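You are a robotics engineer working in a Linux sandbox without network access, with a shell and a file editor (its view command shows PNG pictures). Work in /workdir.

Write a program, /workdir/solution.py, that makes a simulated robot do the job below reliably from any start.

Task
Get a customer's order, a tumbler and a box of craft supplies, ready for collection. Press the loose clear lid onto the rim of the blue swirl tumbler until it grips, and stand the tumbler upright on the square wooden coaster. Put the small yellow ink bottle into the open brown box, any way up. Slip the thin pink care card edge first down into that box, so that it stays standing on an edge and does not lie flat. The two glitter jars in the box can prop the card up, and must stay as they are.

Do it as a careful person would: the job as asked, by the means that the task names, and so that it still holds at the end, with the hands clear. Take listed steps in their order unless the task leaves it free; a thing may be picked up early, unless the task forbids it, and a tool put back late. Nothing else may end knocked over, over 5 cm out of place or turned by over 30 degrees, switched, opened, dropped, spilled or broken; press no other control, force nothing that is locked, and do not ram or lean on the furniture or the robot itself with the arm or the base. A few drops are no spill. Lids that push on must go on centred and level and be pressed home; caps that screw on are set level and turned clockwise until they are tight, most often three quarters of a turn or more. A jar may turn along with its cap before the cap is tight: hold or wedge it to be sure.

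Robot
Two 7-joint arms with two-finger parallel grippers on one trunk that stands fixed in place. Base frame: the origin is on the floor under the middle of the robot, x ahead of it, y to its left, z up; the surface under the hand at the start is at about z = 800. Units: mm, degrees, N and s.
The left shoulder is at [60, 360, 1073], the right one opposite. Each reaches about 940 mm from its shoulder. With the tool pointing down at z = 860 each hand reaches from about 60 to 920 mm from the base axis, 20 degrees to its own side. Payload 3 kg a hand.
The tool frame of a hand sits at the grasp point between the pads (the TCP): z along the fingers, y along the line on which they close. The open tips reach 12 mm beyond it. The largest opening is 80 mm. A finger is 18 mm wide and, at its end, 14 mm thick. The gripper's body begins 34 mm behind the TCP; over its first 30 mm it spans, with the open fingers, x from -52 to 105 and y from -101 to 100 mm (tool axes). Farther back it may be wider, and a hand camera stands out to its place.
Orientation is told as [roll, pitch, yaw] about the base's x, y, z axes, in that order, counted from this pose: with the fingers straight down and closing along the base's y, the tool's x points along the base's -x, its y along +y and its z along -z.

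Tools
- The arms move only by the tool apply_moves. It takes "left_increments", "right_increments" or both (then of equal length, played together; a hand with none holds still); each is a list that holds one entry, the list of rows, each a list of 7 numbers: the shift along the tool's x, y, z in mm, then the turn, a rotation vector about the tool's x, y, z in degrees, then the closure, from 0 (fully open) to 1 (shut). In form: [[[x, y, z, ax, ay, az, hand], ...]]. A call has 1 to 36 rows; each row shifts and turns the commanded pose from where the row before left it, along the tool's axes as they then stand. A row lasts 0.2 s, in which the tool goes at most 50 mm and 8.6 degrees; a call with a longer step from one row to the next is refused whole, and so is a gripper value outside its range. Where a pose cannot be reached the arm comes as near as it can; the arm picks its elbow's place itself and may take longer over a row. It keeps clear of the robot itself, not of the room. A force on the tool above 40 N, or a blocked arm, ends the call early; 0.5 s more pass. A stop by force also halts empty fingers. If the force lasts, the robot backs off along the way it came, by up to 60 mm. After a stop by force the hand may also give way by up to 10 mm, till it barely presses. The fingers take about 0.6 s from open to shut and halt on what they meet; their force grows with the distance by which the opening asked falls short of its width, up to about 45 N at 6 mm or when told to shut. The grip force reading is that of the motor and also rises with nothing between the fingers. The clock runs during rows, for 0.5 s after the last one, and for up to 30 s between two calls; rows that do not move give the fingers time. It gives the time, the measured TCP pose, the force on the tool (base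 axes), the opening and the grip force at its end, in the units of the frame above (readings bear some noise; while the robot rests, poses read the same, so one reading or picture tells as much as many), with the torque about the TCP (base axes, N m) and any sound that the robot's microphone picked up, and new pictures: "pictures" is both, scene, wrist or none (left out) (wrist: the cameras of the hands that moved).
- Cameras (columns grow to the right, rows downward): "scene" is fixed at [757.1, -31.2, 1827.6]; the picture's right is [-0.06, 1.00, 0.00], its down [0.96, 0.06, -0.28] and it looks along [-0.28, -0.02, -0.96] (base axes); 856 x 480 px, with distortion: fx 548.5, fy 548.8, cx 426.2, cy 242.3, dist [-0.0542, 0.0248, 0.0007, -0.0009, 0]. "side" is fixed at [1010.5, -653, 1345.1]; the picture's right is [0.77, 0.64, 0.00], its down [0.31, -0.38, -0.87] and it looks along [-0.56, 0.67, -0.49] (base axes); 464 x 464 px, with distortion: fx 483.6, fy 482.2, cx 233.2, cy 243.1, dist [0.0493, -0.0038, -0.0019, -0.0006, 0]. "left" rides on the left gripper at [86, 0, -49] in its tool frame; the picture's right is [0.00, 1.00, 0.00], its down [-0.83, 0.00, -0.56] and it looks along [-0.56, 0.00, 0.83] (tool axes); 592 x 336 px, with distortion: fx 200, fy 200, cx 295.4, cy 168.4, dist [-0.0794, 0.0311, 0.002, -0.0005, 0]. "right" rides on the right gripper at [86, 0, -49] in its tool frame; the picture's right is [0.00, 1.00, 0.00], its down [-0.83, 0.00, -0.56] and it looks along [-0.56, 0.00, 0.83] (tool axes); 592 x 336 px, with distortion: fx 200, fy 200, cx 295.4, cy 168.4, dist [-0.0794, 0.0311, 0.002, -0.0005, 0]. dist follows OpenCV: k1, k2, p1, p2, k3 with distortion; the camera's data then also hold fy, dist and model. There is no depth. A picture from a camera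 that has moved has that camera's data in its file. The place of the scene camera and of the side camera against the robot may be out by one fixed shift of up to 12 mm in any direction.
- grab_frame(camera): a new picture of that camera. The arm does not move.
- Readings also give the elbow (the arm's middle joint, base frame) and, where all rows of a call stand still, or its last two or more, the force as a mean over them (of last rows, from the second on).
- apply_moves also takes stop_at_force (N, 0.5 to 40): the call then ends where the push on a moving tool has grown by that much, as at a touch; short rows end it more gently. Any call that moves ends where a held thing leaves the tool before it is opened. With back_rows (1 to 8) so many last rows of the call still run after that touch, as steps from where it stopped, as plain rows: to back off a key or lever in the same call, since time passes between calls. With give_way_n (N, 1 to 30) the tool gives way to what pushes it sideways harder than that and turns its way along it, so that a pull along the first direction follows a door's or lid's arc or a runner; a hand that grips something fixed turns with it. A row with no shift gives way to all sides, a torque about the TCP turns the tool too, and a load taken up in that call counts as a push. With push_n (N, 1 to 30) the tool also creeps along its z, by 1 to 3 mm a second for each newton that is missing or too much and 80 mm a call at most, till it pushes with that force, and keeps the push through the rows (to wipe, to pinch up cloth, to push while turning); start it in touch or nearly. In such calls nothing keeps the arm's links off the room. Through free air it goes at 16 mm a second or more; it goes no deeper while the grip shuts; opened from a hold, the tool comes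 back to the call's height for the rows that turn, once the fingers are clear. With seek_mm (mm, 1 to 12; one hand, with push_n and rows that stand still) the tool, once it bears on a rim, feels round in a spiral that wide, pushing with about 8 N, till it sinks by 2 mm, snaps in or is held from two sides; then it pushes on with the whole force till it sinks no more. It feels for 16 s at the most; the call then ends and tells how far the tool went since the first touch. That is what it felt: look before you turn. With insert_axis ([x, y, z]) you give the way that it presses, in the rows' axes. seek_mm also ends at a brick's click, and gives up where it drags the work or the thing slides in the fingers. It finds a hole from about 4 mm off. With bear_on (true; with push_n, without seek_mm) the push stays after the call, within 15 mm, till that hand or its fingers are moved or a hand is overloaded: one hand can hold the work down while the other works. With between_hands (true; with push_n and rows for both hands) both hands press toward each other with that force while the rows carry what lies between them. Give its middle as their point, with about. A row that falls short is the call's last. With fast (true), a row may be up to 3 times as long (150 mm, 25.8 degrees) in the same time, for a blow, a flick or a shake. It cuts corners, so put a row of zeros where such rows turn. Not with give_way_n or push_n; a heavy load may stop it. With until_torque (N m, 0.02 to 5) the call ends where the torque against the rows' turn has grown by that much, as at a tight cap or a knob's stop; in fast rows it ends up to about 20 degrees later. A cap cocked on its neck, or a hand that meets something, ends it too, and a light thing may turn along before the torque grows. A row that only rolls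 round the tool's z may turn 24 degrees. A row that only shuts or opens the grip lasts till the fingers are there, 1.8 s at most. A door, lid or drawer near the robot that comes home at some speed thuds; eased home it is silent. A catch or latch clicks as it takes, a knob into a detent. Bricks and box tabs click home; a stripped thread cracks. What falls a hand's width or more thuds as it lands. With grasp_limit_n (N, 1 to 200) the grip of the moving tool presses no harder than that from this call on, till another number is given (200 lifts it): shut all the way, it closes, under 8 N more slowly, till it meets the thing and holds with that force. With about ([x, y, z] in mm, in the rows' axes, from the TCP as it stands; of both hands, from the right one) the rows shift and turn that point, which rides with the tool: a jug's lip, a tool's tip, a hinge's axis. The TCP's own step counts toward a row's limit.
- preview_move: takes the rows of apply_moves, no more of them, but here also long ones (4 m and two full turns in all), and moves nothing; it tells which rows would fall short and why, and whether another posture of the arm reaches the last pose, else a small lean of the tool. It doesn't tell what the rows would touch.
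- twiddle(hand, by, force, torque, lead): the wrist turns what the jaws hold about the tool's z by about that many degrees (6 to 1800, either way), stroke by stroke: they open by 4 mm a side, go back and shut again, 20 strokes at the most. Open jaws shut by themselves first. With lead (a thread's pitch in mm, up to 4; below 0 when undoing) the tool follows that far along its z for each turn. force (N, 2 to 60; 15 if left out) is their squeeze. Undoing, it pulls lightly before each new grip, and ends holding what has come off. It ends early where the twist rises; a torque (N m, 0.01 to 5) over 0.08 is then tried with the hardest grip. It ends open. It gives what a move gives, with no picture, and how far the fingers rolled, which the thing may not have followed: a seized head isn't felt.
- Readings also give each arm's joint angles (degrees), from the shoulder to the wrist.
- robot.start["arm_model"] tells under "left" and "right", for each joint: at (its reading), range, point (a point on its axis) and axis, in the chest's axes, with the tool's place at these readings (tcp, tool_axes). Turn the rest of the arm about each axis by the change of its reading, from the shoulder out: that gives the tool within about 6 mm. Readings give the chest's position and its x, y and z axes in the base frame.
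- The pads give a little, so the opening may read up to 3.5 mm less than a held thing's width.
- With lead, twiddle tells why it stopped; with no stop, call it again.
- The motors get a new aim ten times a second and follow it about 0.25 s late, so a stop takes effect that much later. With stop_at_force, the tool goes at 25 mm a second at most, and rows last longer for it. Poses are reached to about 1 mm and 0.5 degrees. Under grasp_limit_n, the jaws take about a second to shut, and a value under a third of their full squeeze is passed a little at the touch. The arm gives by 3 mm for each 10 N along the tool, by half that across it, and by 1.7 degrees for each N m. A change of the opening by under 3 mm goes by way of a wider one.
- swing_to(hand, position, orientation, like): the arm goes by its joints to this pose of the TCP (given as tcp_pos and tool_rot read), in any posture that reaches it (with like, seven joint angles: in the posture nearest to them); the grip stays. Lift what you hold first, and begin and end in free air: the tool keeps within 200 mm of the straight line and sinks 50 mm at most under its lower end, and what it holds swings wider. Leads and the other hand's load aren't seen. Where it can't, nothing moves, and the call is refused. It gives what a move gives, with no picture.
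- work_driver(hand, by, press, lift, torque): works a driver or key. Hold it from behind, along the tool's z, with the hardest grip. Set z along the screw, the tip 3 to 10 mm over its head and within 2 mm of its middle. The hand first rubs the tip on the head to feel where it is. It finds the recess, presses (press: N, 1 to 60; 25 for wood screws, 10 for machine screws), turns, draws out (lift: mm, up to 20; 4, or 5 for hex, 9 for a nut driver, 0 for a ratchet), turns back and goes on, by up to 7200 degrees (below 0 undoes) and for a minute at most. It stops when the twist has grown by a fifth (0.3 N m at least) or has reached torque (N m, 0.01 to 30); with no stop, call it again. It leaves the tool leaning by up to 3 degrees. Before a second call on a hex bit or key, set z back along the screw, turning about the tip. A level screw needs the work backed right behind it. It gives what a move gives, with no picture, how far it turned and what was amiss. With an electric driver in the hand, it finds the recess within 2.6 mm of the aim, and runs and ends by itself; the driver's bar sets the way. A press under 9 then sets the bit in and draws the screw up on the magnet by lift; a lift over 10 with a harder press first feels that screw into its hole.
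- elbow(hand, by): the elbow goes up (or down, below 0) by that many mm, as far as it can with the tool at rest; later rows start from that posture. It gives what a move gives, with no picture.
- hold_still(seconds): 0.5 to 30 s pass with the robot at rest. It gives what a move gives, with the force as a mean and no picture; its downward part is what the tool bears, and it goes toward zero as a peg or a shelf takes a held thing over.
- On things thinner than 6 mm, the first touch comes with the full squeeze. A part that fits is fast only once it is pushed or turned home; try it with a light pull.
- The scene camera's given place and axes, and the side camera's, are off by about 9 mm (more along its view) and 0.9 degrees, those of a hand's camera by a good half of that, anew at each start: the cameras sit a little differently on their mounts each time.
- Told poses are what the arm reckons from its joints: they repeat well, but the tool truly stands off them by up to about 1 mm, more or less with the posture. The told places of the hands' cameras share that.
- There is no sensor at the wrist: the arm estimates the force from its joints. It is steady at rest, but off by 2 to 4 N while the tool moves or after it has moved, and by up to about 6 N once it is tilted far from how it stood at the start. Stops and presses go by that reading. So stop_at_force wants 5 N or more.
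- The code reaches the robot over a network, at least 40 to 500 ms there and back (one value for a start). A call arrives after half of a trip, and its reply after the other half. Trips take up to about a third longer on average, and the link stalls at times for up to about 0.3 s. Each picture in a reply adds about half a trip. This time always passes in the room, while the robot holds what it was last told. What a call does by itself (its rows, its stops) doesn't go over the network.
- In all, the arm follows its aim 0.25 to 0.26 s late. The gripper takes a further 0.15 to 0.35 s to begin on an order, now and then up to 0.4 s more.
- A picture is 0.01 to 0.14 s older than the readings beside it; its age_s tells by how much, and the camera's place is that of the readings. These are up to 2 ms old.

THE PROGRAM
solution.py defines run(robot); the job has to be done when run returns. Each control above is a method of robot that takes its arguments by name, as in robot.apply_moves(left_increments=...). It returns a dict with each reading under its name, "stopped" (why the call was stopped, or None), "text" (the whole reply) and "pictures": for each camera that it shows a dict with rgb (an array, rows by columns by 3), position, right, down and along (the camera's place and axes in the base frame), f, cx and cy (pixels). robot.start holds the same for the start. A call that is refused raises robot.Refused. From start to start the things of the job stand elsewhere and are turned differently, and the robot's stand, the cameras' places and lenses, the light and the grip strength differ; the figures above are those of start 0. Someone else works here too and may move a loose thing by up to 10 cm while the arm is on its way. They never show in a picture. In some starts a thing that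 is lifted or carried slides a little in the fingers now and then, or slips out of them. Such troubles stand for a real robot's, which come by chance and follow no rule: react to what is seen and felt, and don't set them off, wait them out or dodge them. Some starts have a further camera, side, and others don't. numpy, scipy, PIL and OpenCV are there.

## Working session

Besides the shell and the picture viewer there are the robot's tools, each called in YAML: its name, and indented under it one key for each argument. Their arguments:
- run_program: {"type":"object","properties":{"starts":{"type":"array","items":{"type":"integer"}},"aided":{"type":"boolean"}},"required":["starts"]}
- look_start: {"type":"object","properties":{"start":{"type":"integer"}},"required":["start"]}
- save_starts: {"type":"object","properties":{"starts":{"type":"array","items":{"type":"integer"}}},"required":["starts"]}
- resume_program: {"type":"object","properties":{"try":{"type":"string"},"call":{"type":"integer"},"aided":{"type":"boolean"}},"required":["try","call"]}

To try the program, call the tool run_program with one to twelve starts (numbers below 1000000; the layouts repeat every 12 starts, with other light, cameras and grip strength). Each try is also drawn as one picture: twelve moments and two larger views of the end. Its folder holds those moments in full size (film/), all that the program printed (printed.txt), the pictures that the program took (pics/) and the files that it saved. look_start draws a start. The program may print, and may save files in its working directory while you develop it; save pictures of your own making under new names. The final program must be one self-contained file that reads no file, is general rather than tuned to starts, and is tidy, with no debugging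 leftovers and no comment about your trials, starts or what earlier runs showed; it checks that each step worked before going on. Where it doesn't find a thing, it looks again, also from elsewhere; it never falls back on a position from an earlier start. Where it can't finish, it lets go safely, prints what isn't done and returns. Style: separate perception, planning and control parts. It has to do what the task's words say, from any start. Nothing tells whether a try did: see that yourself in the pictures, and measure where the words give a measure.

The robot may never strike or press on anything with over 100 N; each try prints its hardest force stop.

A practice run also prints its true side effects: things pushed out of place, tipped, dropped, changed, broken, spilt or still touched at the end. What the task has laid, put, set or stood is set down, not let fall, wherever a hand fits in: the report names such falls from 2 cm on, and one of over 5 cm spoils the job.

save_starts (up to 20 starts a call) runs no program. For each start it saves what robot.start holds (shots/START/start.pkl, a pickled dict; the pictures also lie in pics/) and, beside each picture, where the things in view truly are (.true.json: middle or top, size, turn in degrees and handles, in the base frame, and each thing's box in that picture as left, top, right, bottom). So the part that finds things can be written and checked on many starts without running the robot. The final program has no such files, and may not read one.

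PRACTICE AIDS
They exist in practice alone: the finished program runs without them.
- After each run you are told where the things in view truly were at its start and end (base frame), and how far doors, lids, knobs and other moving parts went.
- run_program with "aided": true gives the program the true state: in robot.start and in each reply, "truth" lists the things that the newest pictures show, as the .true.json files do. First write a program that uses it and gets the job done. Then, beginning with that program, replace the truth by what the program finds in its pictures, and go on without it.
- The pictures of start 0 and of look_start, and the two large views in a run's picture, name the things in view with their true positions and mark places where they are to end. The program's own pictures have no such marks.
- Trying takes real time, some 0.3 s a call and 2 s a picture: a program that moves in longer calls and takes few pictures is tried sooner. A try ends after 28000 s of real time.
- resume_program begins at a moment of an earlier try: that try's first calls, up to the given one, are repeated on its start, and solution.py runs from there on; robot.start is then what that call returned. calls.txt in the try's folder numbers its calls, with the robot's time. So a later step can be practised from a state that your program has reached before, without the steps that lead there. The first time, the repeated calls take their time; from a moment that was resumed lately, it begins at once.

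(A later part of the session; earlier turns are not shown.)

```bash
cd /workdir/dev; cat src/00_head.py src/10_things.py src/20_view.py
```

```text
"""Gets a tumbler and a box of craft supplies ready for collection.

The parts, in this order: what is known of the things, perception, planning, control, the job.
Units are mm, degrees and N. A pose is [x, y, z, roll, pitch, yaw] of a hand's grasp point in the
base frame: the tool, pointing down, leans by the rotation vector [roll, pitch, 0] and then turns
by yaw about the vertical. The yaw is not wrapped, so it also tells how the wrist is wound.
"""
import itertools
from dataclasses import dataclass, field, replace

import cv2
import numpy as np
from scipy.ndimage import map_coordinates, maximum_filter
from scipy.optimize import least_squares
from scipy.spatial.transform import Rotation

TABLE = 800.0


class Setback(Exception):
    """A step did not work out; it may be tried again."""


class Slip(Setback):
    """A thing has left a hand unbidden, over the spot xy."""

    def __init__(self, name, xy):
        super().__init__(f"the {name} has slipped out of the hand")
        self.name, self.xy = name, xy


def attitude(pose):
    return Rotation.from_rotvec([0, 0, pose[5]], degrees=True) * Rotation.from_rotvec(
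        [pose[3], pose[4], 0], degrees=True)


def tool_axes(pose):
    return attitude(pose).as_matrix() * [-1, 1, -1]


def read_pose(position, angles, near_yaw):
    """The pose for a position and angles as the robot tells them."""
    turn = Rotation.from_euler("xyz", angles, degrees=True)
    yaw = 2 * np.degrees(np.arctan2(*turn.as_quat()[2:]))
    lean = (Rotation.from_rotvec([0, 0, -yaw], degrees=True) * turn).as_rotvec(degrees=True)
    return np.r_[position, lean[:2], near_yaw + wrap(yaw - near_yaw)]


def make_pose(xy, z, yaw, pitch=0.0, roll=0.0):
    return np.array([xy[0], xy[1], z, roll, pitch, yaw], float)


def shifted(pose, offset):
    """A pose or a place, moved by an offset in its first two or three numbers."""
    return pose + np.r_[offset, np.zeros(len(pose) - len(offset))]


def raised(pose, by):
    return shifted(pose, [0, 0, by])


def at_height(pose, z):
    return raised(pose, z - pose[2])


def backed(pose, by):
    """The pose that far back along the tool."""
    return shifted(pose, -by * tool_axes(pose)[:, 2])


def rolled(pose, by):
    """The pose turned by that much about the tool's own axis."""
    return np.r_[pose[:3], turn_matrix(-by) @ pose[3:5], pose[5] + by]


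def heading(angle):
    return np.array([np.cos(np.radians(angle)), np.sin(np.radians(angle))])


def turn_matrix(angle):
    return np.column_stack([heading(angle), heading(angle + 90)])


def lift(xy, z):
    xy = np.asarray(xy, float)
    return np.concatenate([xy, np.broadcast_to(z, xy.shape[:-1])[..., None]], -1)


def grid(*ticks):
    return np.stack(np.meshgrid(*ticks, indexing="ij"), -1)


def square_to(directions):
    """The level directions in space that are square to these level ones."""
    return lift(directions[..., ::-1] * [-1, 1], 0)


def wrap(angle, period=360.0):
    return (angle + period / 2) % period - period / 2


def distance(a, b):
    return float(np.linalg.norm(np.subtract(a, b)))


def bearing(start, goal):
    return float(np.degrees(np.arctan2(goal[1] - start[1], goal[0] - start[0])))


def between(start, goal, step, turn):
    """The poses from start (left out) to goal, at most step mm and turn degrees apart."""
    change = goal - start
    count = max(1.0, np.linalg.norm(change[:3]) / step, np.abs(change[3:]).sum() / turn)
    count = int(np.ceil(count))
    return [start + change * (i + 1) / count for i in range(count)]


# ----------------------------------------------------------------------------------------------
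# The things
# ----------------------------------------------------------------------------------------------

def ramp(value, zero, one):
    return np.clip((value - zero) / (one - zero), 0, 1)


CUES = {
    "pink": lambda v: ramp(v.red + v.blue, 0.05, 0.5) * ramp(v.light, -2.0, -1.5),
    "wood": lambda v: ramp(-v.blue, 0.0, 0.25) * ramp(v.light, -1.1, -0.7),
    "no wood": lambda v: 1 - CUES["wood"](v),
    "brown": lambda v: ramp(-v.blue - 0.2 * np.minimum(v.light, 0), 0.05, 0.5),
    "yellow": lambda v: ramp(-v.blue - v.red, 0.2, 0.5) * ramp(v.red, -0.15, -0.05),
    "ink": lambda v: ramp(-v.blue, 0.25, 0.35) * ramp(-v.blue - 2 * v.red, 0.03, 0.2),
    "blue": lambda v: ramp(v.blue - v.red, 0.05, 0.25),
    "glaze": lambda v: np.clip(2 * (v.blue - v.red) - 0.6 * v.light, -0.5, 1.2) / 0.4,
    "white": lambda v: ramp(v.light + np.minimum(v.blue, 0), -1.0, -0.25),
    "black": lambda v: ramp(np.exp(v.light), 0.45, 0.1),
    "dark": lambda v: ramp(np.exp(v.light), 0.7, 0.2),
    "cap": lambda v: ramp(v.light, -0.6, -1.1) * ramp(np.hypot(v.red, v.blue), 0.4, 0.25),
    "grey": lambda v: ramp(np.hypot(v.red + 0.04, v.blue), 0.2, 0.12) * ramp(v.light, -0.95, -0.7),
    "flat": lambda v: np.maximum(CUES["grey"](v), CUES["pink"](v)),
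    "smoky": lambda v: np.clip(-v.light - 3 * np.clip(v.red, -0.2, 0.1), -0.8, 1.5) / 0.25,
    "veil": lambda v: np.clip(-v.light - 3 * np.clip(v.red, -0.2, 0.3), -1.5, 1.5) / 0.25,
}


@dataclass(frozen=True)
class Shape:
    """The part by which a thing shows: an upright disc (radius) or rectangle (half sides) between
    the heights low and top. Its cue is about 1 higher inside it than round it, and the cue fill
    holds for most of its inside. A place of it is [x, y, yaw]."""
    name: str
    cue: str
    fill: str
    low: float
    top: float
    radius: float = 0.0
    half: tuple = (0.0, 0.0)
    symmetry: float = 180.0  # the least turn after which a rectangle looks the same
    band: float = 5.0  # how far inside and outside the outline the cue is compared
    above: float = 0.0  # how far the whole thing stands out above this part
    beside: float = 0.0  # and beside it
    foot: float = TABLE  # the height on which it stands

    @property
    def crown(self):
        return self.top + self.above

    def outline(self, place, count):
        """Points on the outline and the outward directions there."""
        if self.radius:
            normals = heading(np.arange(count) * 360 / count).T
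            return place[:2] + normals * self.radius, normals
        along = np.tile(np.linspace(-0.85, 0.85, count // 4), 4)[:, None]
        normals = np.repeat(heading(np.arange(4) * 90.0).T, count // 4, axis=0)
        points = (normals + along * normals[:, ::-1]) * self.half
        turn = turn_matrix(place[2]).T
        return place[:2] + points @ turn, normals @ turn

    def contour(self, place, eye):
        """The outline as it shows from the eye: its points, the level directions out of it, and
        the directions along it."""
        points, normals = self.outline(place, 96)
        facing = np.sum(normals * (eye[:2] - points), axis=1) > 0
        return lift(points, np.where(facing, self.low, self.top)), normals, square_to(normals)

    def inside(self, place, eye):
        """Points within the contour."""
        arms = self.outline(place, 32)[0] - place[:2]
        return lift(place[:2] + arms * np.array([0.3, 0.55, 0.8])[:, None, None], self.top)

    def corners(self, place, margin=0.0):
        """Points round the whole thing, with a margin."""
        margin += self.beside
        if self.radius:
            ring = heading(np.arange(0, 360, 20.0)).T * (self.radius + margin)
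        else:
            ring = np.array([[1, 1], [1, -1], [-1, 1], [-1, -1]]) * np.add(self.half, margin)
        ring = place[:2] + ring @ turn_matrix(place[2]).T
        return np.vstack([lift(ring, self.foot), lift(ring, self.crown)])

    def higher(self, by, **changes):
        return replace(self, low=self.low + by, top=self.top + by, foot=self.foot + by, **changes)

    def yaws(self):
        return [0.0] if self.radius else np.arange(0, self.symmetry, 7.5)


class Wall(Shape):
    """The side of an upright cylinder: two flanks, and the near arc of its upper end."""

    def radials(self, xy, eye, fractions):
        """Directions from the axis, at fractions of the way from the nearest line to a flank."""
        toward = eye[:2] - xy
        flank = np.arccos(np.minimum(self.radius / np.linalg.norm(toward, axis=-1), 1))
        angles = (np.arctan2(toward[..., 1], toward[..., 0])[..., None]
                  + flank[..., None] * np.asarray(fractions))
        return np.stack([np.cos(angles), np.sin(angles)], -1)

    def contour(self, place, eye):
        arc = self.radials(place[:2], eye, np.linspace(-0.85, 0.85, 40))
        flanks = self.radials(place[:2], eye, np.repeat([-1, 1], 28))
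        heights = np.tile(np.linspace(self.low + 60, self.top - 6, 28), 2)
        points = np.vstack([lift(place[:2] + arc * self.radius, self.top),
                            lift(place[:2] + flanks * self.radius, heights)])
        return points, np.vstack([-arc, flanks]), np.vstack([square_to(arc), [[0, 0, 1]] * 56])

    def inside(self, place, eye):
        radials = self.radials(place[..., :2], eye, [-0.5, 0, 0.5])
        ring = place[..., None, :2] + self.radius * radials
        heights = np.linspace(self.low + 12, self.top - 8, 7)
        return np.concatenate([lift(ring, z) for z in heights], -2)


class Base(Wall):
    """The near arc of an upright cylinder's lower end."""

    def contour(self, place, eye):
        arc = self.radials(place[:2], eye, np.linspace(-1, 1, 48))
        return lift(place[:2] + arc * self.radius, self.low), arc, square_to(arc)


BRIM = 8.0  # the thickness of the lid's brim
PLUG = 7.5  # how far the lid reaches into the tumbler
BOX_FLOOR = TABLE + 4
CLUTTER = TABLE + 120  # what is carried stays above this, to clear the things that are not tracked

RIM = Shape("tumbler", "black", "dark", TABLE + 217, TABLE + 217, radius=33.0, above=BRIM,
            beside=4.0)
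WALL = Wall("tumbler", "glaze", "blue", TABLE, TABLE + 216, radius=37.0, above=BRIM)
LID = Shape("lid", "smoky", "grey", TABLE + 8, TABLE + 15, radius=37.0, band=3.5)
COASTER = Shape("coaster", "wood", "wood", TABLE + 12, TABLE + 12, half=(50.0, 50.0),
                symmetry=90.0)
CARD = Shape("card", "pink", "pink", TABLE + 1, TABLE + 2, half=(63.5, 38.0))
BOX = Shape("box", "brown", "brown", TABLE, TABLE + 88, half=(125.0, 50.0), above=5.0)
JAR = Shape("jar", "white", "white", TABLE + 83, TABLE + 93, radius=19.0, band=4.0)
CAP = Shape("bottle", "dark", "dark", TABLE + 56, TABLE + 70, radius=10.7, above=20.0, beside=4.3)

RAISED_WALL = WALL.higher(COASTER.top - TABLE)
BASE = Base("tumbler", "no wood", "blue", COASTER.top + 2, COASTER.top + 60, radius=36.5)
ABUTTING_LID = replace(LID, cue="veil")  # lying close beside the coaster
RAISED_LID = ABUTTING_LID.higher(7.0)  # lying or leaning on the coaster
ASKEW_LID = LID.higher(211.0)  # on the rim
FALLEN = Shape("bottle", "cap", "yellow", TABLE + 13, TABLE + 13, half=(45.0, 14.5),
               symmetry=360.0, above=16.0)  # its yaw is the heading of its cap

# The shapes by which one and the same thing may show once it has gone astray
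GUISES = ((WALL, RAISED_WALL), (LID, RAISED_LID), (CAP, FALLEN))

# The widths at which the fingers stand when they hold a thing
GRIP_WIDTHS = {"lid": (10.0, 77.0), "tumbler": (67.0, 77.0), "bottle": (8.0, 74.0),
               "card": (0.6, 4.0)}
BRIM_GRIP = 69.5  # a lid that is held narrower than this is not held by its brim


# ----------------------------------------------------------------------------------------------
# Perception
# ----------------------------------------------------------------------------------------------

class Camera:
    """A camera's lens and place. The mount corrects the place that the robot tells: a shift
    (mm) along and a turn (degrees) about the camera's own axes."""

    def __init__(self, picture, mount=None):
        self.picture = picture
        self.position = np.array(picture["position"], float)
        self.axes = np.array([picture["right"], picture["down"], picture["along"]], float).T
        self.doubt = 9.0 if mount is None else 1.0  # how far off its place may be
        if mount is not None:
            self.position = self.position + self.axes @ mount[:3]
            self.axes = self.axes @ Rotation.from_rotvec(mount[3:], degrees=True).as_matrix()
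        self.focal = np.array([picture["f"], picture.get("fy", picture["f"])], float)
        self.middle = np.array([picture["cx"], picture["cy"]], float)
        self.lens = np.array(picture.get("dist", np.zeros(5)), float)

    def distort(self, x, y):
        k1, k2, p1, p2, k3 = self.lens
        r2 = x * x + y * y
        gain = 1 + r2 * (k1 + r2 * (k2 + r2 * k3))
        return np.stack([x * gain + 2 * p1 * x * y + p2 * (r2 + 2 * x * x),
                         y * gain + 2 * p2 * x * y + p1 * (r2 + 2 * y * y)], -1)

    def project(self, points):
        """Pixels of points; those behind the camera fall far outside the picture."""
        local = (points - self.position) @ self.axes
        depth = np.maximum(local[..., 2], 1e-3)
        x, y = (np.clip(local[..., i] / depth, -3, 3) for i in (0, 1))
        return self.distort(x, y) * self.focal + self.middle

    def onto_plane(self, pixels, z):
        """The xy at which the pixels' rays meet the height z."""
        wanted = (pixels - self.middle) / self.focal
        ideal = wanted
        for _ in range(8):
            ideal = ideal + wanted - self.distort(ideal[..., 0], ideal[..., 1])
        rays = ideal @ self.axes[:, :2].T + self.axes[:, 2]
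        lengths = (z - self.position[2]) / rays[..., 2]
        return self.position[:2] + rays[..., :2] * lengths[..., None]


def sample(image, pixels):
    """The image at the pixels; nan outside it."""
    return map_coordinates(image, [pixels[..., 1], pixels[..., 0]], order=1, cval=np.nan)


def table_colour(samples):
    """Of samples of red, green and blue, the well lit ones of the commonest tint are the table."""
    logs = np.log(samples + 6)
    light, tints = logs.mean(axis=1), logs[:, [0, 2]] - logs[:, [1]]
    bright = tints[light >= np.median(light)][::len(light) // 800 + 1]
    alike = np.linalg.norm(bright[:, None] - bright, axis=2) < 0.08
    grey = np.linalg.norm(tints - bright[np.argmax(alike.sum(axis=1))], axis=1) < 0.3
    return np.median(samples[grey & (light >= np.percentile(light[grey], 40))], axis=0)


class View:
    """A picture as three maps, all logarithms of ratios to the table's colour: light, red
    (against green) and blue (against green). Where the robot hides the scene, clear is 0."""

    def __init__(self, picture, mount=None):
        self.camera = Camera(picture, mount)
        rgb = cv2.GaussianBlur(picture["rgb"].astype(np.float32), (0, 0), 0.7)
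        spots = self.camera.project(lift(grid(np.arange(450, 1000, 8), np.arange(-600, 600, 8)),
                                         TABLE))
        found = np.column_stack([sample(rgb[..., i], spots).ravel() for i in range(3)])
        found = found[np.isfinite(found[:, 0])]
        table = table_colour(found if len(found) >= 200 else rgb[::4, ::4].reshape(-1, 3))
        colour = np.log((rgb / table * table.mean() + 6) / (table.mean() + 6))
        self.light = colour.mean(axis=2)
        self.red, self.blue = colour[..., 0] - colour[..., 1], colour[..., 2] - colour[..., 1]
        self.clear = np.ones(colour.shape[:2], np.uint8)
        self.cues = {}

    def hide(self, points):
        """Marks what lies behind the convex body with these points as unseen."""
        hull = cv2.convexHull(self.camera.project(points).round().astype(np.int32))
        cv2.fillConvexPoly(self.clear, hull, 0)

    def cue(self, name):
        if name not in self.cues:
            self.cues[name] = CUES[name](self).astype(np.float32)
        return np.where(self.clear, self.cues[name], np.float32(np.nan))

    def cue_at(self, name, points):
        return sample(self.cue(name), self.camera.project(points))
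```

```bash
cd /workdir/dev; cat src/22_fit.py src/24_find.py
```

```text
@dataclass
class Sighting:
    """A shape fitted to a view, with the edge pixels that bear the fit out."""
    place: np.ndarray
    quality: float  # 0 to 1
    shown: float  # the share of the outline that nothing hides
    borne_out: float  # the share of that on which an edge lies
    edges: dict = field(default_factory=dict)
    jars: list = field(default_factory=list)


CELL = 2.5


def mean_seen(values, otherwise=0.0):
    seen = np.isfinite(values)
    return float(values[seen].mean()) if seen.any() else otherwise


def region_cells(region):
    (x0, x1), (y0, y1) = region
    return grid(np.arange(x0, x1, CELL), np.arange(y0, y1, CELL))


def around(xy, reach):
    return (xy[0] - reach, xy[0] + reach), (xy[1] - reach, xy[1] + reach)


def peaks(score, count, least):
    rows, columns = np.nonzero((score == maximum_filter(score, 9)) & (score > least))
    order = np.argsort(-score[rows, columns])[:count]
    return list(zip(rows[order], columns[order]))


def propose(view, shape, region, count=4):
    """Rough places at which the cue drops across the shape's outline all round."""
    pad = int((shape.radius + np.hypot(*shape.half) + shape.band) / CELL) + 2
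    cells = region_cells(np.array(region) + [-pad * CELL, pad * CELL])
    top = view.cue_at(shape.cue, lift(cells, (shape.low + shape.top) / 2))
    rows, columns = top.shape[0] - 2 * pad, top.shape[1] - 2 * pad

    def window(point):
        i, j = np.round(point / CELL).astype(int) + pad
        return top[i:i + rows, j:j + columns]

    yaws, scores = shape.yaws(), []
    for yaw in yaws:
        total, seen = np.zeros((2, rows, columns), np.float32)
        for point, normal in zip(*shape.outline(np.array([0, 0, yaw]), 24)):
            drop = window(point - normal * shape.band) - window(point + normal * shape.band)
            known = np.isfinite(drop)
            total += np.where(known, np.clip(drop, -0.3, 0.7), 0)
            seen += known
        scores.append(total / np.maximum(seen, 14) / 0.7)
    best, turn = np.max(scores, axis=0), np.argmax(scores, axis=0)
    return [np.r_[cells[i + pad, j + pad], yaws[turn[i, j]]] for i, j in peaks(best, count, 0.25)]


def trace_edges(view, shape, place, swell, reach):
    """Looks for the steepest drop of the cue across the outline, widened by swell mm, up to
    reach pixels away."""
    camera = view.camera
    points, normals, tangents = shape.contour(place, camera.position)
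    outward = lift(normals, 0)
    points = points + outward * swell
    start = camera.project(points)
    across, along = (camera.project(points + step) - start for step in (outward, tangents))
    scale = np.abs(across[:, 0] * along[:, 1] - across[:, 1] * along[:, 0])
    scale = np.maximum(scale / np.maximum(np.linalg.norm(along, axis=1), 1e-6), 0.05)
    steps = np.arange(-reach - 2, reach + 2.01, 0.25)
    offsets = steps / scale[:, None]
    profile = view.cue_at(shape.cue, points[:, None] + outward[:, None] * offsets[..., None])
    visible = np.isfinite(profile).all(axis=1)
    profile = np.nan_to_num(profile)
    slope = profile[:, 4:-12] - profile[:, 12:-4]
    steps = steps[8:-8]
    best = np.argmax(slope * (1 - 0.4 * (steps / reach) ** 2), axis=1)
    rows = np.arange(len(points))
    crest = np.maximum(slope - 0.7 * slope[rows, best, None], 0)
    crest *= np.abs(steps - steps[best, None]) <= 1.5
    offset = (crest @ steps) / np.maximum(crest.sum(axis=1), 1e-9) / scale
    drop = profile[rows, best] - profile[rows, best + 16]
    strong = visible & (slope[rows, best] > 0.1) & (drop > 0.2)
    return dict(points=points[:, :2], normals=normals, z=points[:, 2], scale=scale, offset=offset,
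                visible=visible, strong=strong)


def fit(view, shape, place, reaches=(6, 3, 2)):
    """Draws the shape's outline onto the edges near a rough place."""
    place, swell = np.array(place, float), 0.0
    for reach in reaches:
        edges = trace_edges(view, shape, place, swell, reach)
        normals, arms, scale = edges["normals"], edges["points"] - place[:2], edges["scale"]
        turning = np.radians(arms[:, 0] * normals[:, 1] - arms[:, 1] * normals[:, 0])
        system = np.column_stack([normals, turning, np.ones(len(arms))]) * scale[:, None]
        wanted, change = edges["offset"] * scale, np.zeros(4)
        for width in np.geomspace(reach, 0.6, 5):
            weight = edges["strong"] / (1 + ((wanted - system @ change) / width) ** 2) ** 2
            weighted = system.T * weight
            change = np.linalg.solve(weighted @ system + np.diag([0.01, 0.01, 0.01, 1.0]),
                                     weighted @ wanted - [0, 0, 0, swell])
        place, swell = place + change[:3], swell + change[3]
    good = edges["strong"] & (np.abs(wanted - system @ change) < np.maximum(0.9, 1.0 * scale))
    found = edges["points"] + normals * edges["offset"][:, None]
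    kept = dict(pixels=view.camera.project(lift(found, edges["z"]))[good], z=edges["z"][good],
                scale=scale[good], index=np.flatnonzero(good))
    filled = mean_seen(view.cue_at(shape.fill, shape.inside(place, view.camera.position)))
    quality = good.mean() / max(edges["visible"].mean(), 0.55) * ramp(filled, 0.3, 0.65)
    zoom = view.camera.doubt / max(view.camera.position[2] - shape.top, 30)
    leeway = 2.5 / scale.mean() + zoom * (shape.radius + np.mean(shape.half))
    return Sighting(place, quality * ramp(abs(swell) / leeway, 1.6, 1.0),
                    edges["visible"].mean(), good.sum() / max(edges["visible"].sum(), 1), kept)


def solve_mount(shape, pictures, sightings):
    """The mount of a hand's camera with which sightings of one thing from several sides agree,
    the thing's place, and how far (pixels) the worst picture stays off."""
    def misses(values):
        points, normals = shape.outline(values[6:9], 96)
        for picture, sighting in zip(pictures, sightings):
            edges = sighting.edges
            xy = Camera(picture, values[:6]).onto_plane(edges["pixels"], edges["z"])
            if shape.radius:
                outside = np.linalg.norm(xy - values[6:8], axis=1) - shape.radius
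            else:
                outside = np.sum((xy - points[edges["index"]]) * normals[edges["index"]], axis=1)
            yield outside * edges["scale"] - values[9] - values[10] * edges["scale"]

    def residuals(values):
        spread = np.array([4, 4, 4, 0.4, 0.4, 0.4, 100, 100, 100, 0.5, 0.5])
        return np.concatenate([*misses(values), (values - first) / spread])

    first = np.r_[np.zeros(6), sightings[0].place, 0, 0]
    values = least_squares(residuals, first, loss="soft_l1").x
    return values[:6], values[6:9], max(np.sqrt(np.mean(m ** 2)) for m in misses(values))


def find_flat(view, shape, region, hints):
    return [fit(view, shape, place) for place in hints + propose(view, shape, region)]


def find_rim(view, shape, region, hints):
    """Dark openings with a blue wall under them."""
    found, eye = find_flat(view, shape, region, hints), view.camera.position
    for sighting in found:
        if distance(eye[:2], sighting.place[:2]) > 4 * WALL.radius:
            blue = view.cue_at(WALL.fill, WALL.inside(sighting.place, eye))
            sighting.quality *= ramp(mean_seen(blue, 0.2), 0.05, 0.25)
    return found


def find_wall(view, shape, region, hints):
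    """Blue walls with no blue beside or over them."""
    cells, eye = region_cells(region)[::2, ::2], view.camera.position
    flanks = cells[..., None, :] + shape.radials(cells, eye, [-1, 1]) * (shape.radius + 6)
    crown = cells[..., None, :] + shape.radials(cells, eye, [-0.6, 0, 0.6]) * (shape.radius - 7)
    outside = [lift(flanks, shape.top - down) for down in (10, 70, 130)] + [lift(crown, shape.top)]
    score = 0
    for sign, points in ((1, shape.inside(cells, eye)), (-1, np.concatenate(outside, -2))):
        blue = view.cue_at(shape.fill, points)
        shown = np.maximum(np.isfinite(blue).sum(-1), 0.6 * blue.shape[-1])
        score += sign * np.nansum(blue, -1) / shown
    places = hints + [np.r_[cells[i, j], 0] for i, j in peaks(score, 3, 0.3)]
    return [fit(view, shape, place, (8, 4, 3, 2)) for place in places]


def find_bottle(view, shape, region, hints):
    """Spots of yellow with a black cap over them and mostly bare table round them."""
    cells = region_cells(np.array(region) + [-35, 35])
    ink, cap, bare = (np.nan_to_num(view.cue_at(cue, lift(cells, TABLE + z)), nan=unseen)
                      for cue, z, unseen in (("yellow", 27, 0), ("cap", 68, 0), ("grey", 27, 0.7)))
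    ring = cv2.circle(np.zeros((27, 27), np.float32), (13, 13), 12, 1.0, 2)
    ink, cap = cv2.blur(ink, (11, 11)), cv2.blur(cap, (7, 7))
    eye = view.camera.position
    slant = np.linalg.norm(cells - eye[:2], axis=2) / (eye[2] - TABLE)
    expected = 0.12 + 0.3 * ramp(slant, 0.1, 0.6)  # from straight above the cap hides most ink
    score = (ramp(ink / expected, 0.2, 1.0) * ramp(cap, 0.3, 0.8)
             * ramp(cv2.filter2D(bare, -1, ring / ring.sum()), 0.25, 0.6))
    found = []
    for i, j in peaks(score * (1 + 0.1 * ink + 0.2 * cap), 3, 0.3):
        sighting = fit(view, shape, np.r_[cells[i, j], 0], (4, 3, 2))
        sighting.quality = score[i, j] * ramp(sighting.quality, -0.2, 0.6)
        found.append(sighting)
    return found


def find_fallen(view, shape, region, hints):
    """Small black blots (cap and nozzle) that point away from some yellow, on table or card."""
    def seen(cue, along, across, unseen):
        points = np.einsum("nij,abj->nabi", turns, grid(along, across)) + middle
        return np.nan_to_num(view.cue_at(cue, lift(points, shape.top)), nan=unseen).mean((1, 2))

    cells = region_cells(np.array(region) + [-50, 50])
    black = np.nan_to_num(view.cue_at(shape.cue, lift(cells, shape.top))) > 0.5
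    _, labels, stats, _ = cv2.connectedComponentsWithStats(black.astype(np.uint8))
    turns = np.array([turn_matrix(yaw) for yaw in range(0, 360, 3)])
    found = []
    for label in np.flatnonzero(np.abs(stats[:, cv2.CC_STAT_AREA] * CELL ** 2 - 700) < 450):
        middle = cells[labels == label].mean(axis=0)
        blot = cells[labels == label] - middle
        spread = (blot @ turns[..., 0].T).std(axis=0)
        ink = seen(shape.fill, np.arange(-70, -34, 3), np.arange(-12, 13, 3), 0.0)
        beside = np.arange(-88, 21, 6), [-32, -26, 26, 32]
        score = (ramp(ink - 2 * seen(shape.fill, *beside, 0.0), 0.02, 0.15)
                 * ramp(seen("flat", *beside, 0.7), 0.25, 0.6)
                 * ramp(spread / spread.min().clip(1), 1.1, 1.5))
        if score.max() > 0.1 and 3.3 < spread.min() and spread.max() < 18:
            yaw = bearing((0, 0), (score * ink) ** 2 @ turns[..., 0])
            back = shape.half[0] - (blot @ heading(yaw)).max()
            found.append(Sighting(np.r_[middle - back * heading(yaw), yaw], score.max(), 1.0, 1.0))
    return found


def find_box(view, shape, region, hints):
    """Brown boxes round two white jar lids."""
    region = np.array(region) + [-60, 60]
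    lids = [fit(view, JAR, place, (4, 2, 2)) for place in propose(view, JAR, region, 6)]
    found = []
    for one, other in itertools.combinations([lid for lid in lids if lid.quality > 0.35], 2):
        span = other.place[:2] - one.place[:2]
        if 40 < np.linalg.norm(span) < 200:
            yaw = bearing(one.place, other.place)
            sighting = fit(view, shape, np.r_[one.place[:2] + span / 2, yaw], (8, 4, 2))
            sighting.jars = [one.place[:2], other.place[:2]]
            found.append(sighting)
    if not any(sighting.quality > 0.6 for sighting in found):
        found += [fit(view, shape, place, (8, 4, 2)) for place in hints]
    return found


def sightings(view, shape, region, hints=()):
    """Where the view may show the thing, the likeliest place first. Hints are tried as well."""
    finder = {RIM.cue: find_rim, WALL.cue: find_wall, CAP.cue: find_bottle,
              FALLEN.cue: find_fallen, BOX.cue: find_box}
    found = finder.get(shape.cue, find_flat)(view, shape, region, list(hints))
    return sorted(found, key=lambda sighting: -sighting.quality)


def sighting_near(view, shape, last):
    """The thing round its last place, turned as little as its symmetry allows; None if it does
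    not show. Right at that place a poorer fit will do."""
    found = [sighting for sighting in sightings(view, shape, around(last, 130), [last])
             if sighting.quality >= (0.4 if distance(sighting.place[:2], last[:2]) < 6 else 0.6)]
    if not found:
        return None
    best = found[0]
    place = np.r_[best.place[:2], last[2] + wrap(best.place[2] - last[2], shape.symmetry)]
    if abs(wrap(place[2] - best.place[2])) > 1:
        again = fit(view, shape, place, (2,))
        place, best.edges = again.place, again.edges
    best.place = place
    return best


def refit(view, shape, place):
    """How far a view bears out a place that is already well known."""
    return fit(view, shape, place, (4, 3, 2))


def base_offset(view, coaster):
    """How far off the coaster's middle the held tumbler's base stands; 0 if it does not show."""
    sighting = fit(view, BASE, coaster, (12, 8, 4, 2))
    return (sighting.place - coaster)[:2] * (sighting.borne_out > 0.45)


def wall_shows_at(view, xy, top):
    """Whether the tumbler's wall shows in its whole width under a rim at that place."""
    ring = xy + WALL.radius * WALL.radials(xy, view.camera.position, [-0.7, 0, 0.7])
    shares = [mean_seen(view.cue_at("blue", lift([spot] * 30, top - np.linspace(40, 150, 30))))
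              for spot in ring]
    print("wall shares", shares)  # DBG
    return min(shares) > 0.25


def patch_in_box(view, box, cue):
    """The middle of what shows of that cue through the box's opening; None if nothing does."""
    opening = grid(*(np.arange(5 - half, half - 4) for half in BOX.half))
    cells = box[:2] + opening @ turn_matrix(box[2]).T
    patch = cv2.blur(np.nan_to_num(view.cue_at(cue, lift(cells, BOX.top))), (9, 9))
    return cells[patch > 0.8 * patch.max()].mean(axis=0) if patch.max() > 0.4 else None


def card_lies_across(view, box):
    """Whether the card lies flat on top of the box and its jars."""
    across = sightings(view, CARD.higher(JAR.top - TABLE), around(box, BOX.half[0]))
    return any(sighting.quality > 0.75 for sighting in across)


def way_is_bare(view, start, goal, reach):
    """Whether the view shows only table within reach of the line between two places, as far as
    it shows anything there."""
    along = np.arange(0, distance(start[:2], goal[:2]), CELL)
    cells = grid(along, np.arange(-reach, reach, CELL)) @ turn_matrix(bearing(start, goal)).T
    bare = view.cue_at("grey", lift(start[:2] + cells, TABLE))
    return bool(cv2.blur(np.nan_to_num(bare, nan=1.0), (7, 7)).min() > 0.35)


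def held_card(view, pose, expected):
    """The corners, in the tool's axes, of the card that another hand holds in that pose: the
    expected ones, unless it is seen to have slid or turned. The view is turned so that the card's
    plane stands for the table."""
    camera, axes = view.camera, tool_axes(pose)
    side = np.sign((camera.position - pose[:3]) @ axes[:, 1])
    plane = np.array([[0, side, 0], [0, 0, side], [1, 0, 0]])
    camera.position = (camera.position - pose[:3]) @ axes @ plane + [0, 0, CARD.top]
    camera.axes = (axes @ plane).T @ camera.axes
    middle = np.r_[(expected.mean(axis=0) @ plane)[:2], 0]
    found = sightings(view, CARD, around(middle, 40), [middle])[0]
    slid, _, turned = found.place - middle
    print("held card", found.place - middle, found.quality, found.shown)  # DBG
    if found.quality < 0.5 or (abs(slid) < 5 and abs(wrap(turned, 180)) < 6):
        return expected
    return (CARD.corners(found.place)[:4] - [0, 0, TABLE]) @ plane.T


WORKSPACE = ((350.0, 1080.0), (-750.0, 750.0))


def agreed(views, shape):
    """The sightings that the views bear out best, with their votes, the best first."""
    seen = [sightings(view, shape, WORKSPACE) for view in views]
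    ranked = []
    for sighting in itertools.chain(*seen):
        votes = sum(max([0] + [other.quality - 0.35 for other in found
                               if distance(other.place[:2], sighting.place[:2]) < 40])
                    for found in seen)
        if sighting.quality > 0.5:
            ranked.append((votes, sighting))
    return sorted(ranked, key=lambda entry: (-entry[0], -entry[1].quality))


@dataclass
class Edge:
    """The table's edge toward the robot: a point on it and the heading square onto the table."""
    point: np.ndarray
    inward: float

    def depth(self, xy):
        return (xy - self.point) @ heading(self.inward)

    def at_depth(self, xy, depth):
        """The point abreast of xy that lies so far inside the edge."""
        return xy + heading(self.inward) * (depth - self.depth(xy))


def find_table_edge(views, guess, reach, width, length):
    """The straight line within reach of the guess across which the views change colour most,
    over a strip of that width and length; None if no line stands out."""
    depths = np.arange(-reach - width, reach + width + 1.0)
    cells = grid(depths, np.arange(-length / 2, length / 2, 8))
    angles = guess.inward + np.arange(-4, 4.1, 0.5)
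    strength = np.zeros((len(angles), len(depths) - width))
    for view, (i, angle) in itertools.product(views, enumerate(angles)):
        pixels = view.camera.project(lift(cells @ turn_matrix(angle).T + guess.point, TABLE))
        change = 0
        for weight, channel in ((1, view.light), (2, view.red), (2, view.blue)):
            strip = sample(np.where(view.clear, channel, np.nan), pixels)
            across = cv2.blur(np.nan_to_num(strip[width:] - strip[:-width]), (5, 3))
            change = change + weight * np.abs(across)
        line = np.minimum(change, 0.2).mean(axis=1)
        strength[i] += np.sqrt(np.maximum(line - np.median(line), 0)) / len(views)
    i, j = np.unravel_index(np.argmax(strength), strength.shape)
    if strength[i, j] < 0.12:
        return None
    crest = np.maximum(strength[i] - 0.8 * strength[i, j], 0)
    crest *= np.abs(np.arange(len(crest)) - j) <= width
    depth = np.average(depths[:-width] + width / 2, weights=crest)
    return Edge(guess.point + heading(angles[i]) * depth, angles[i])
```

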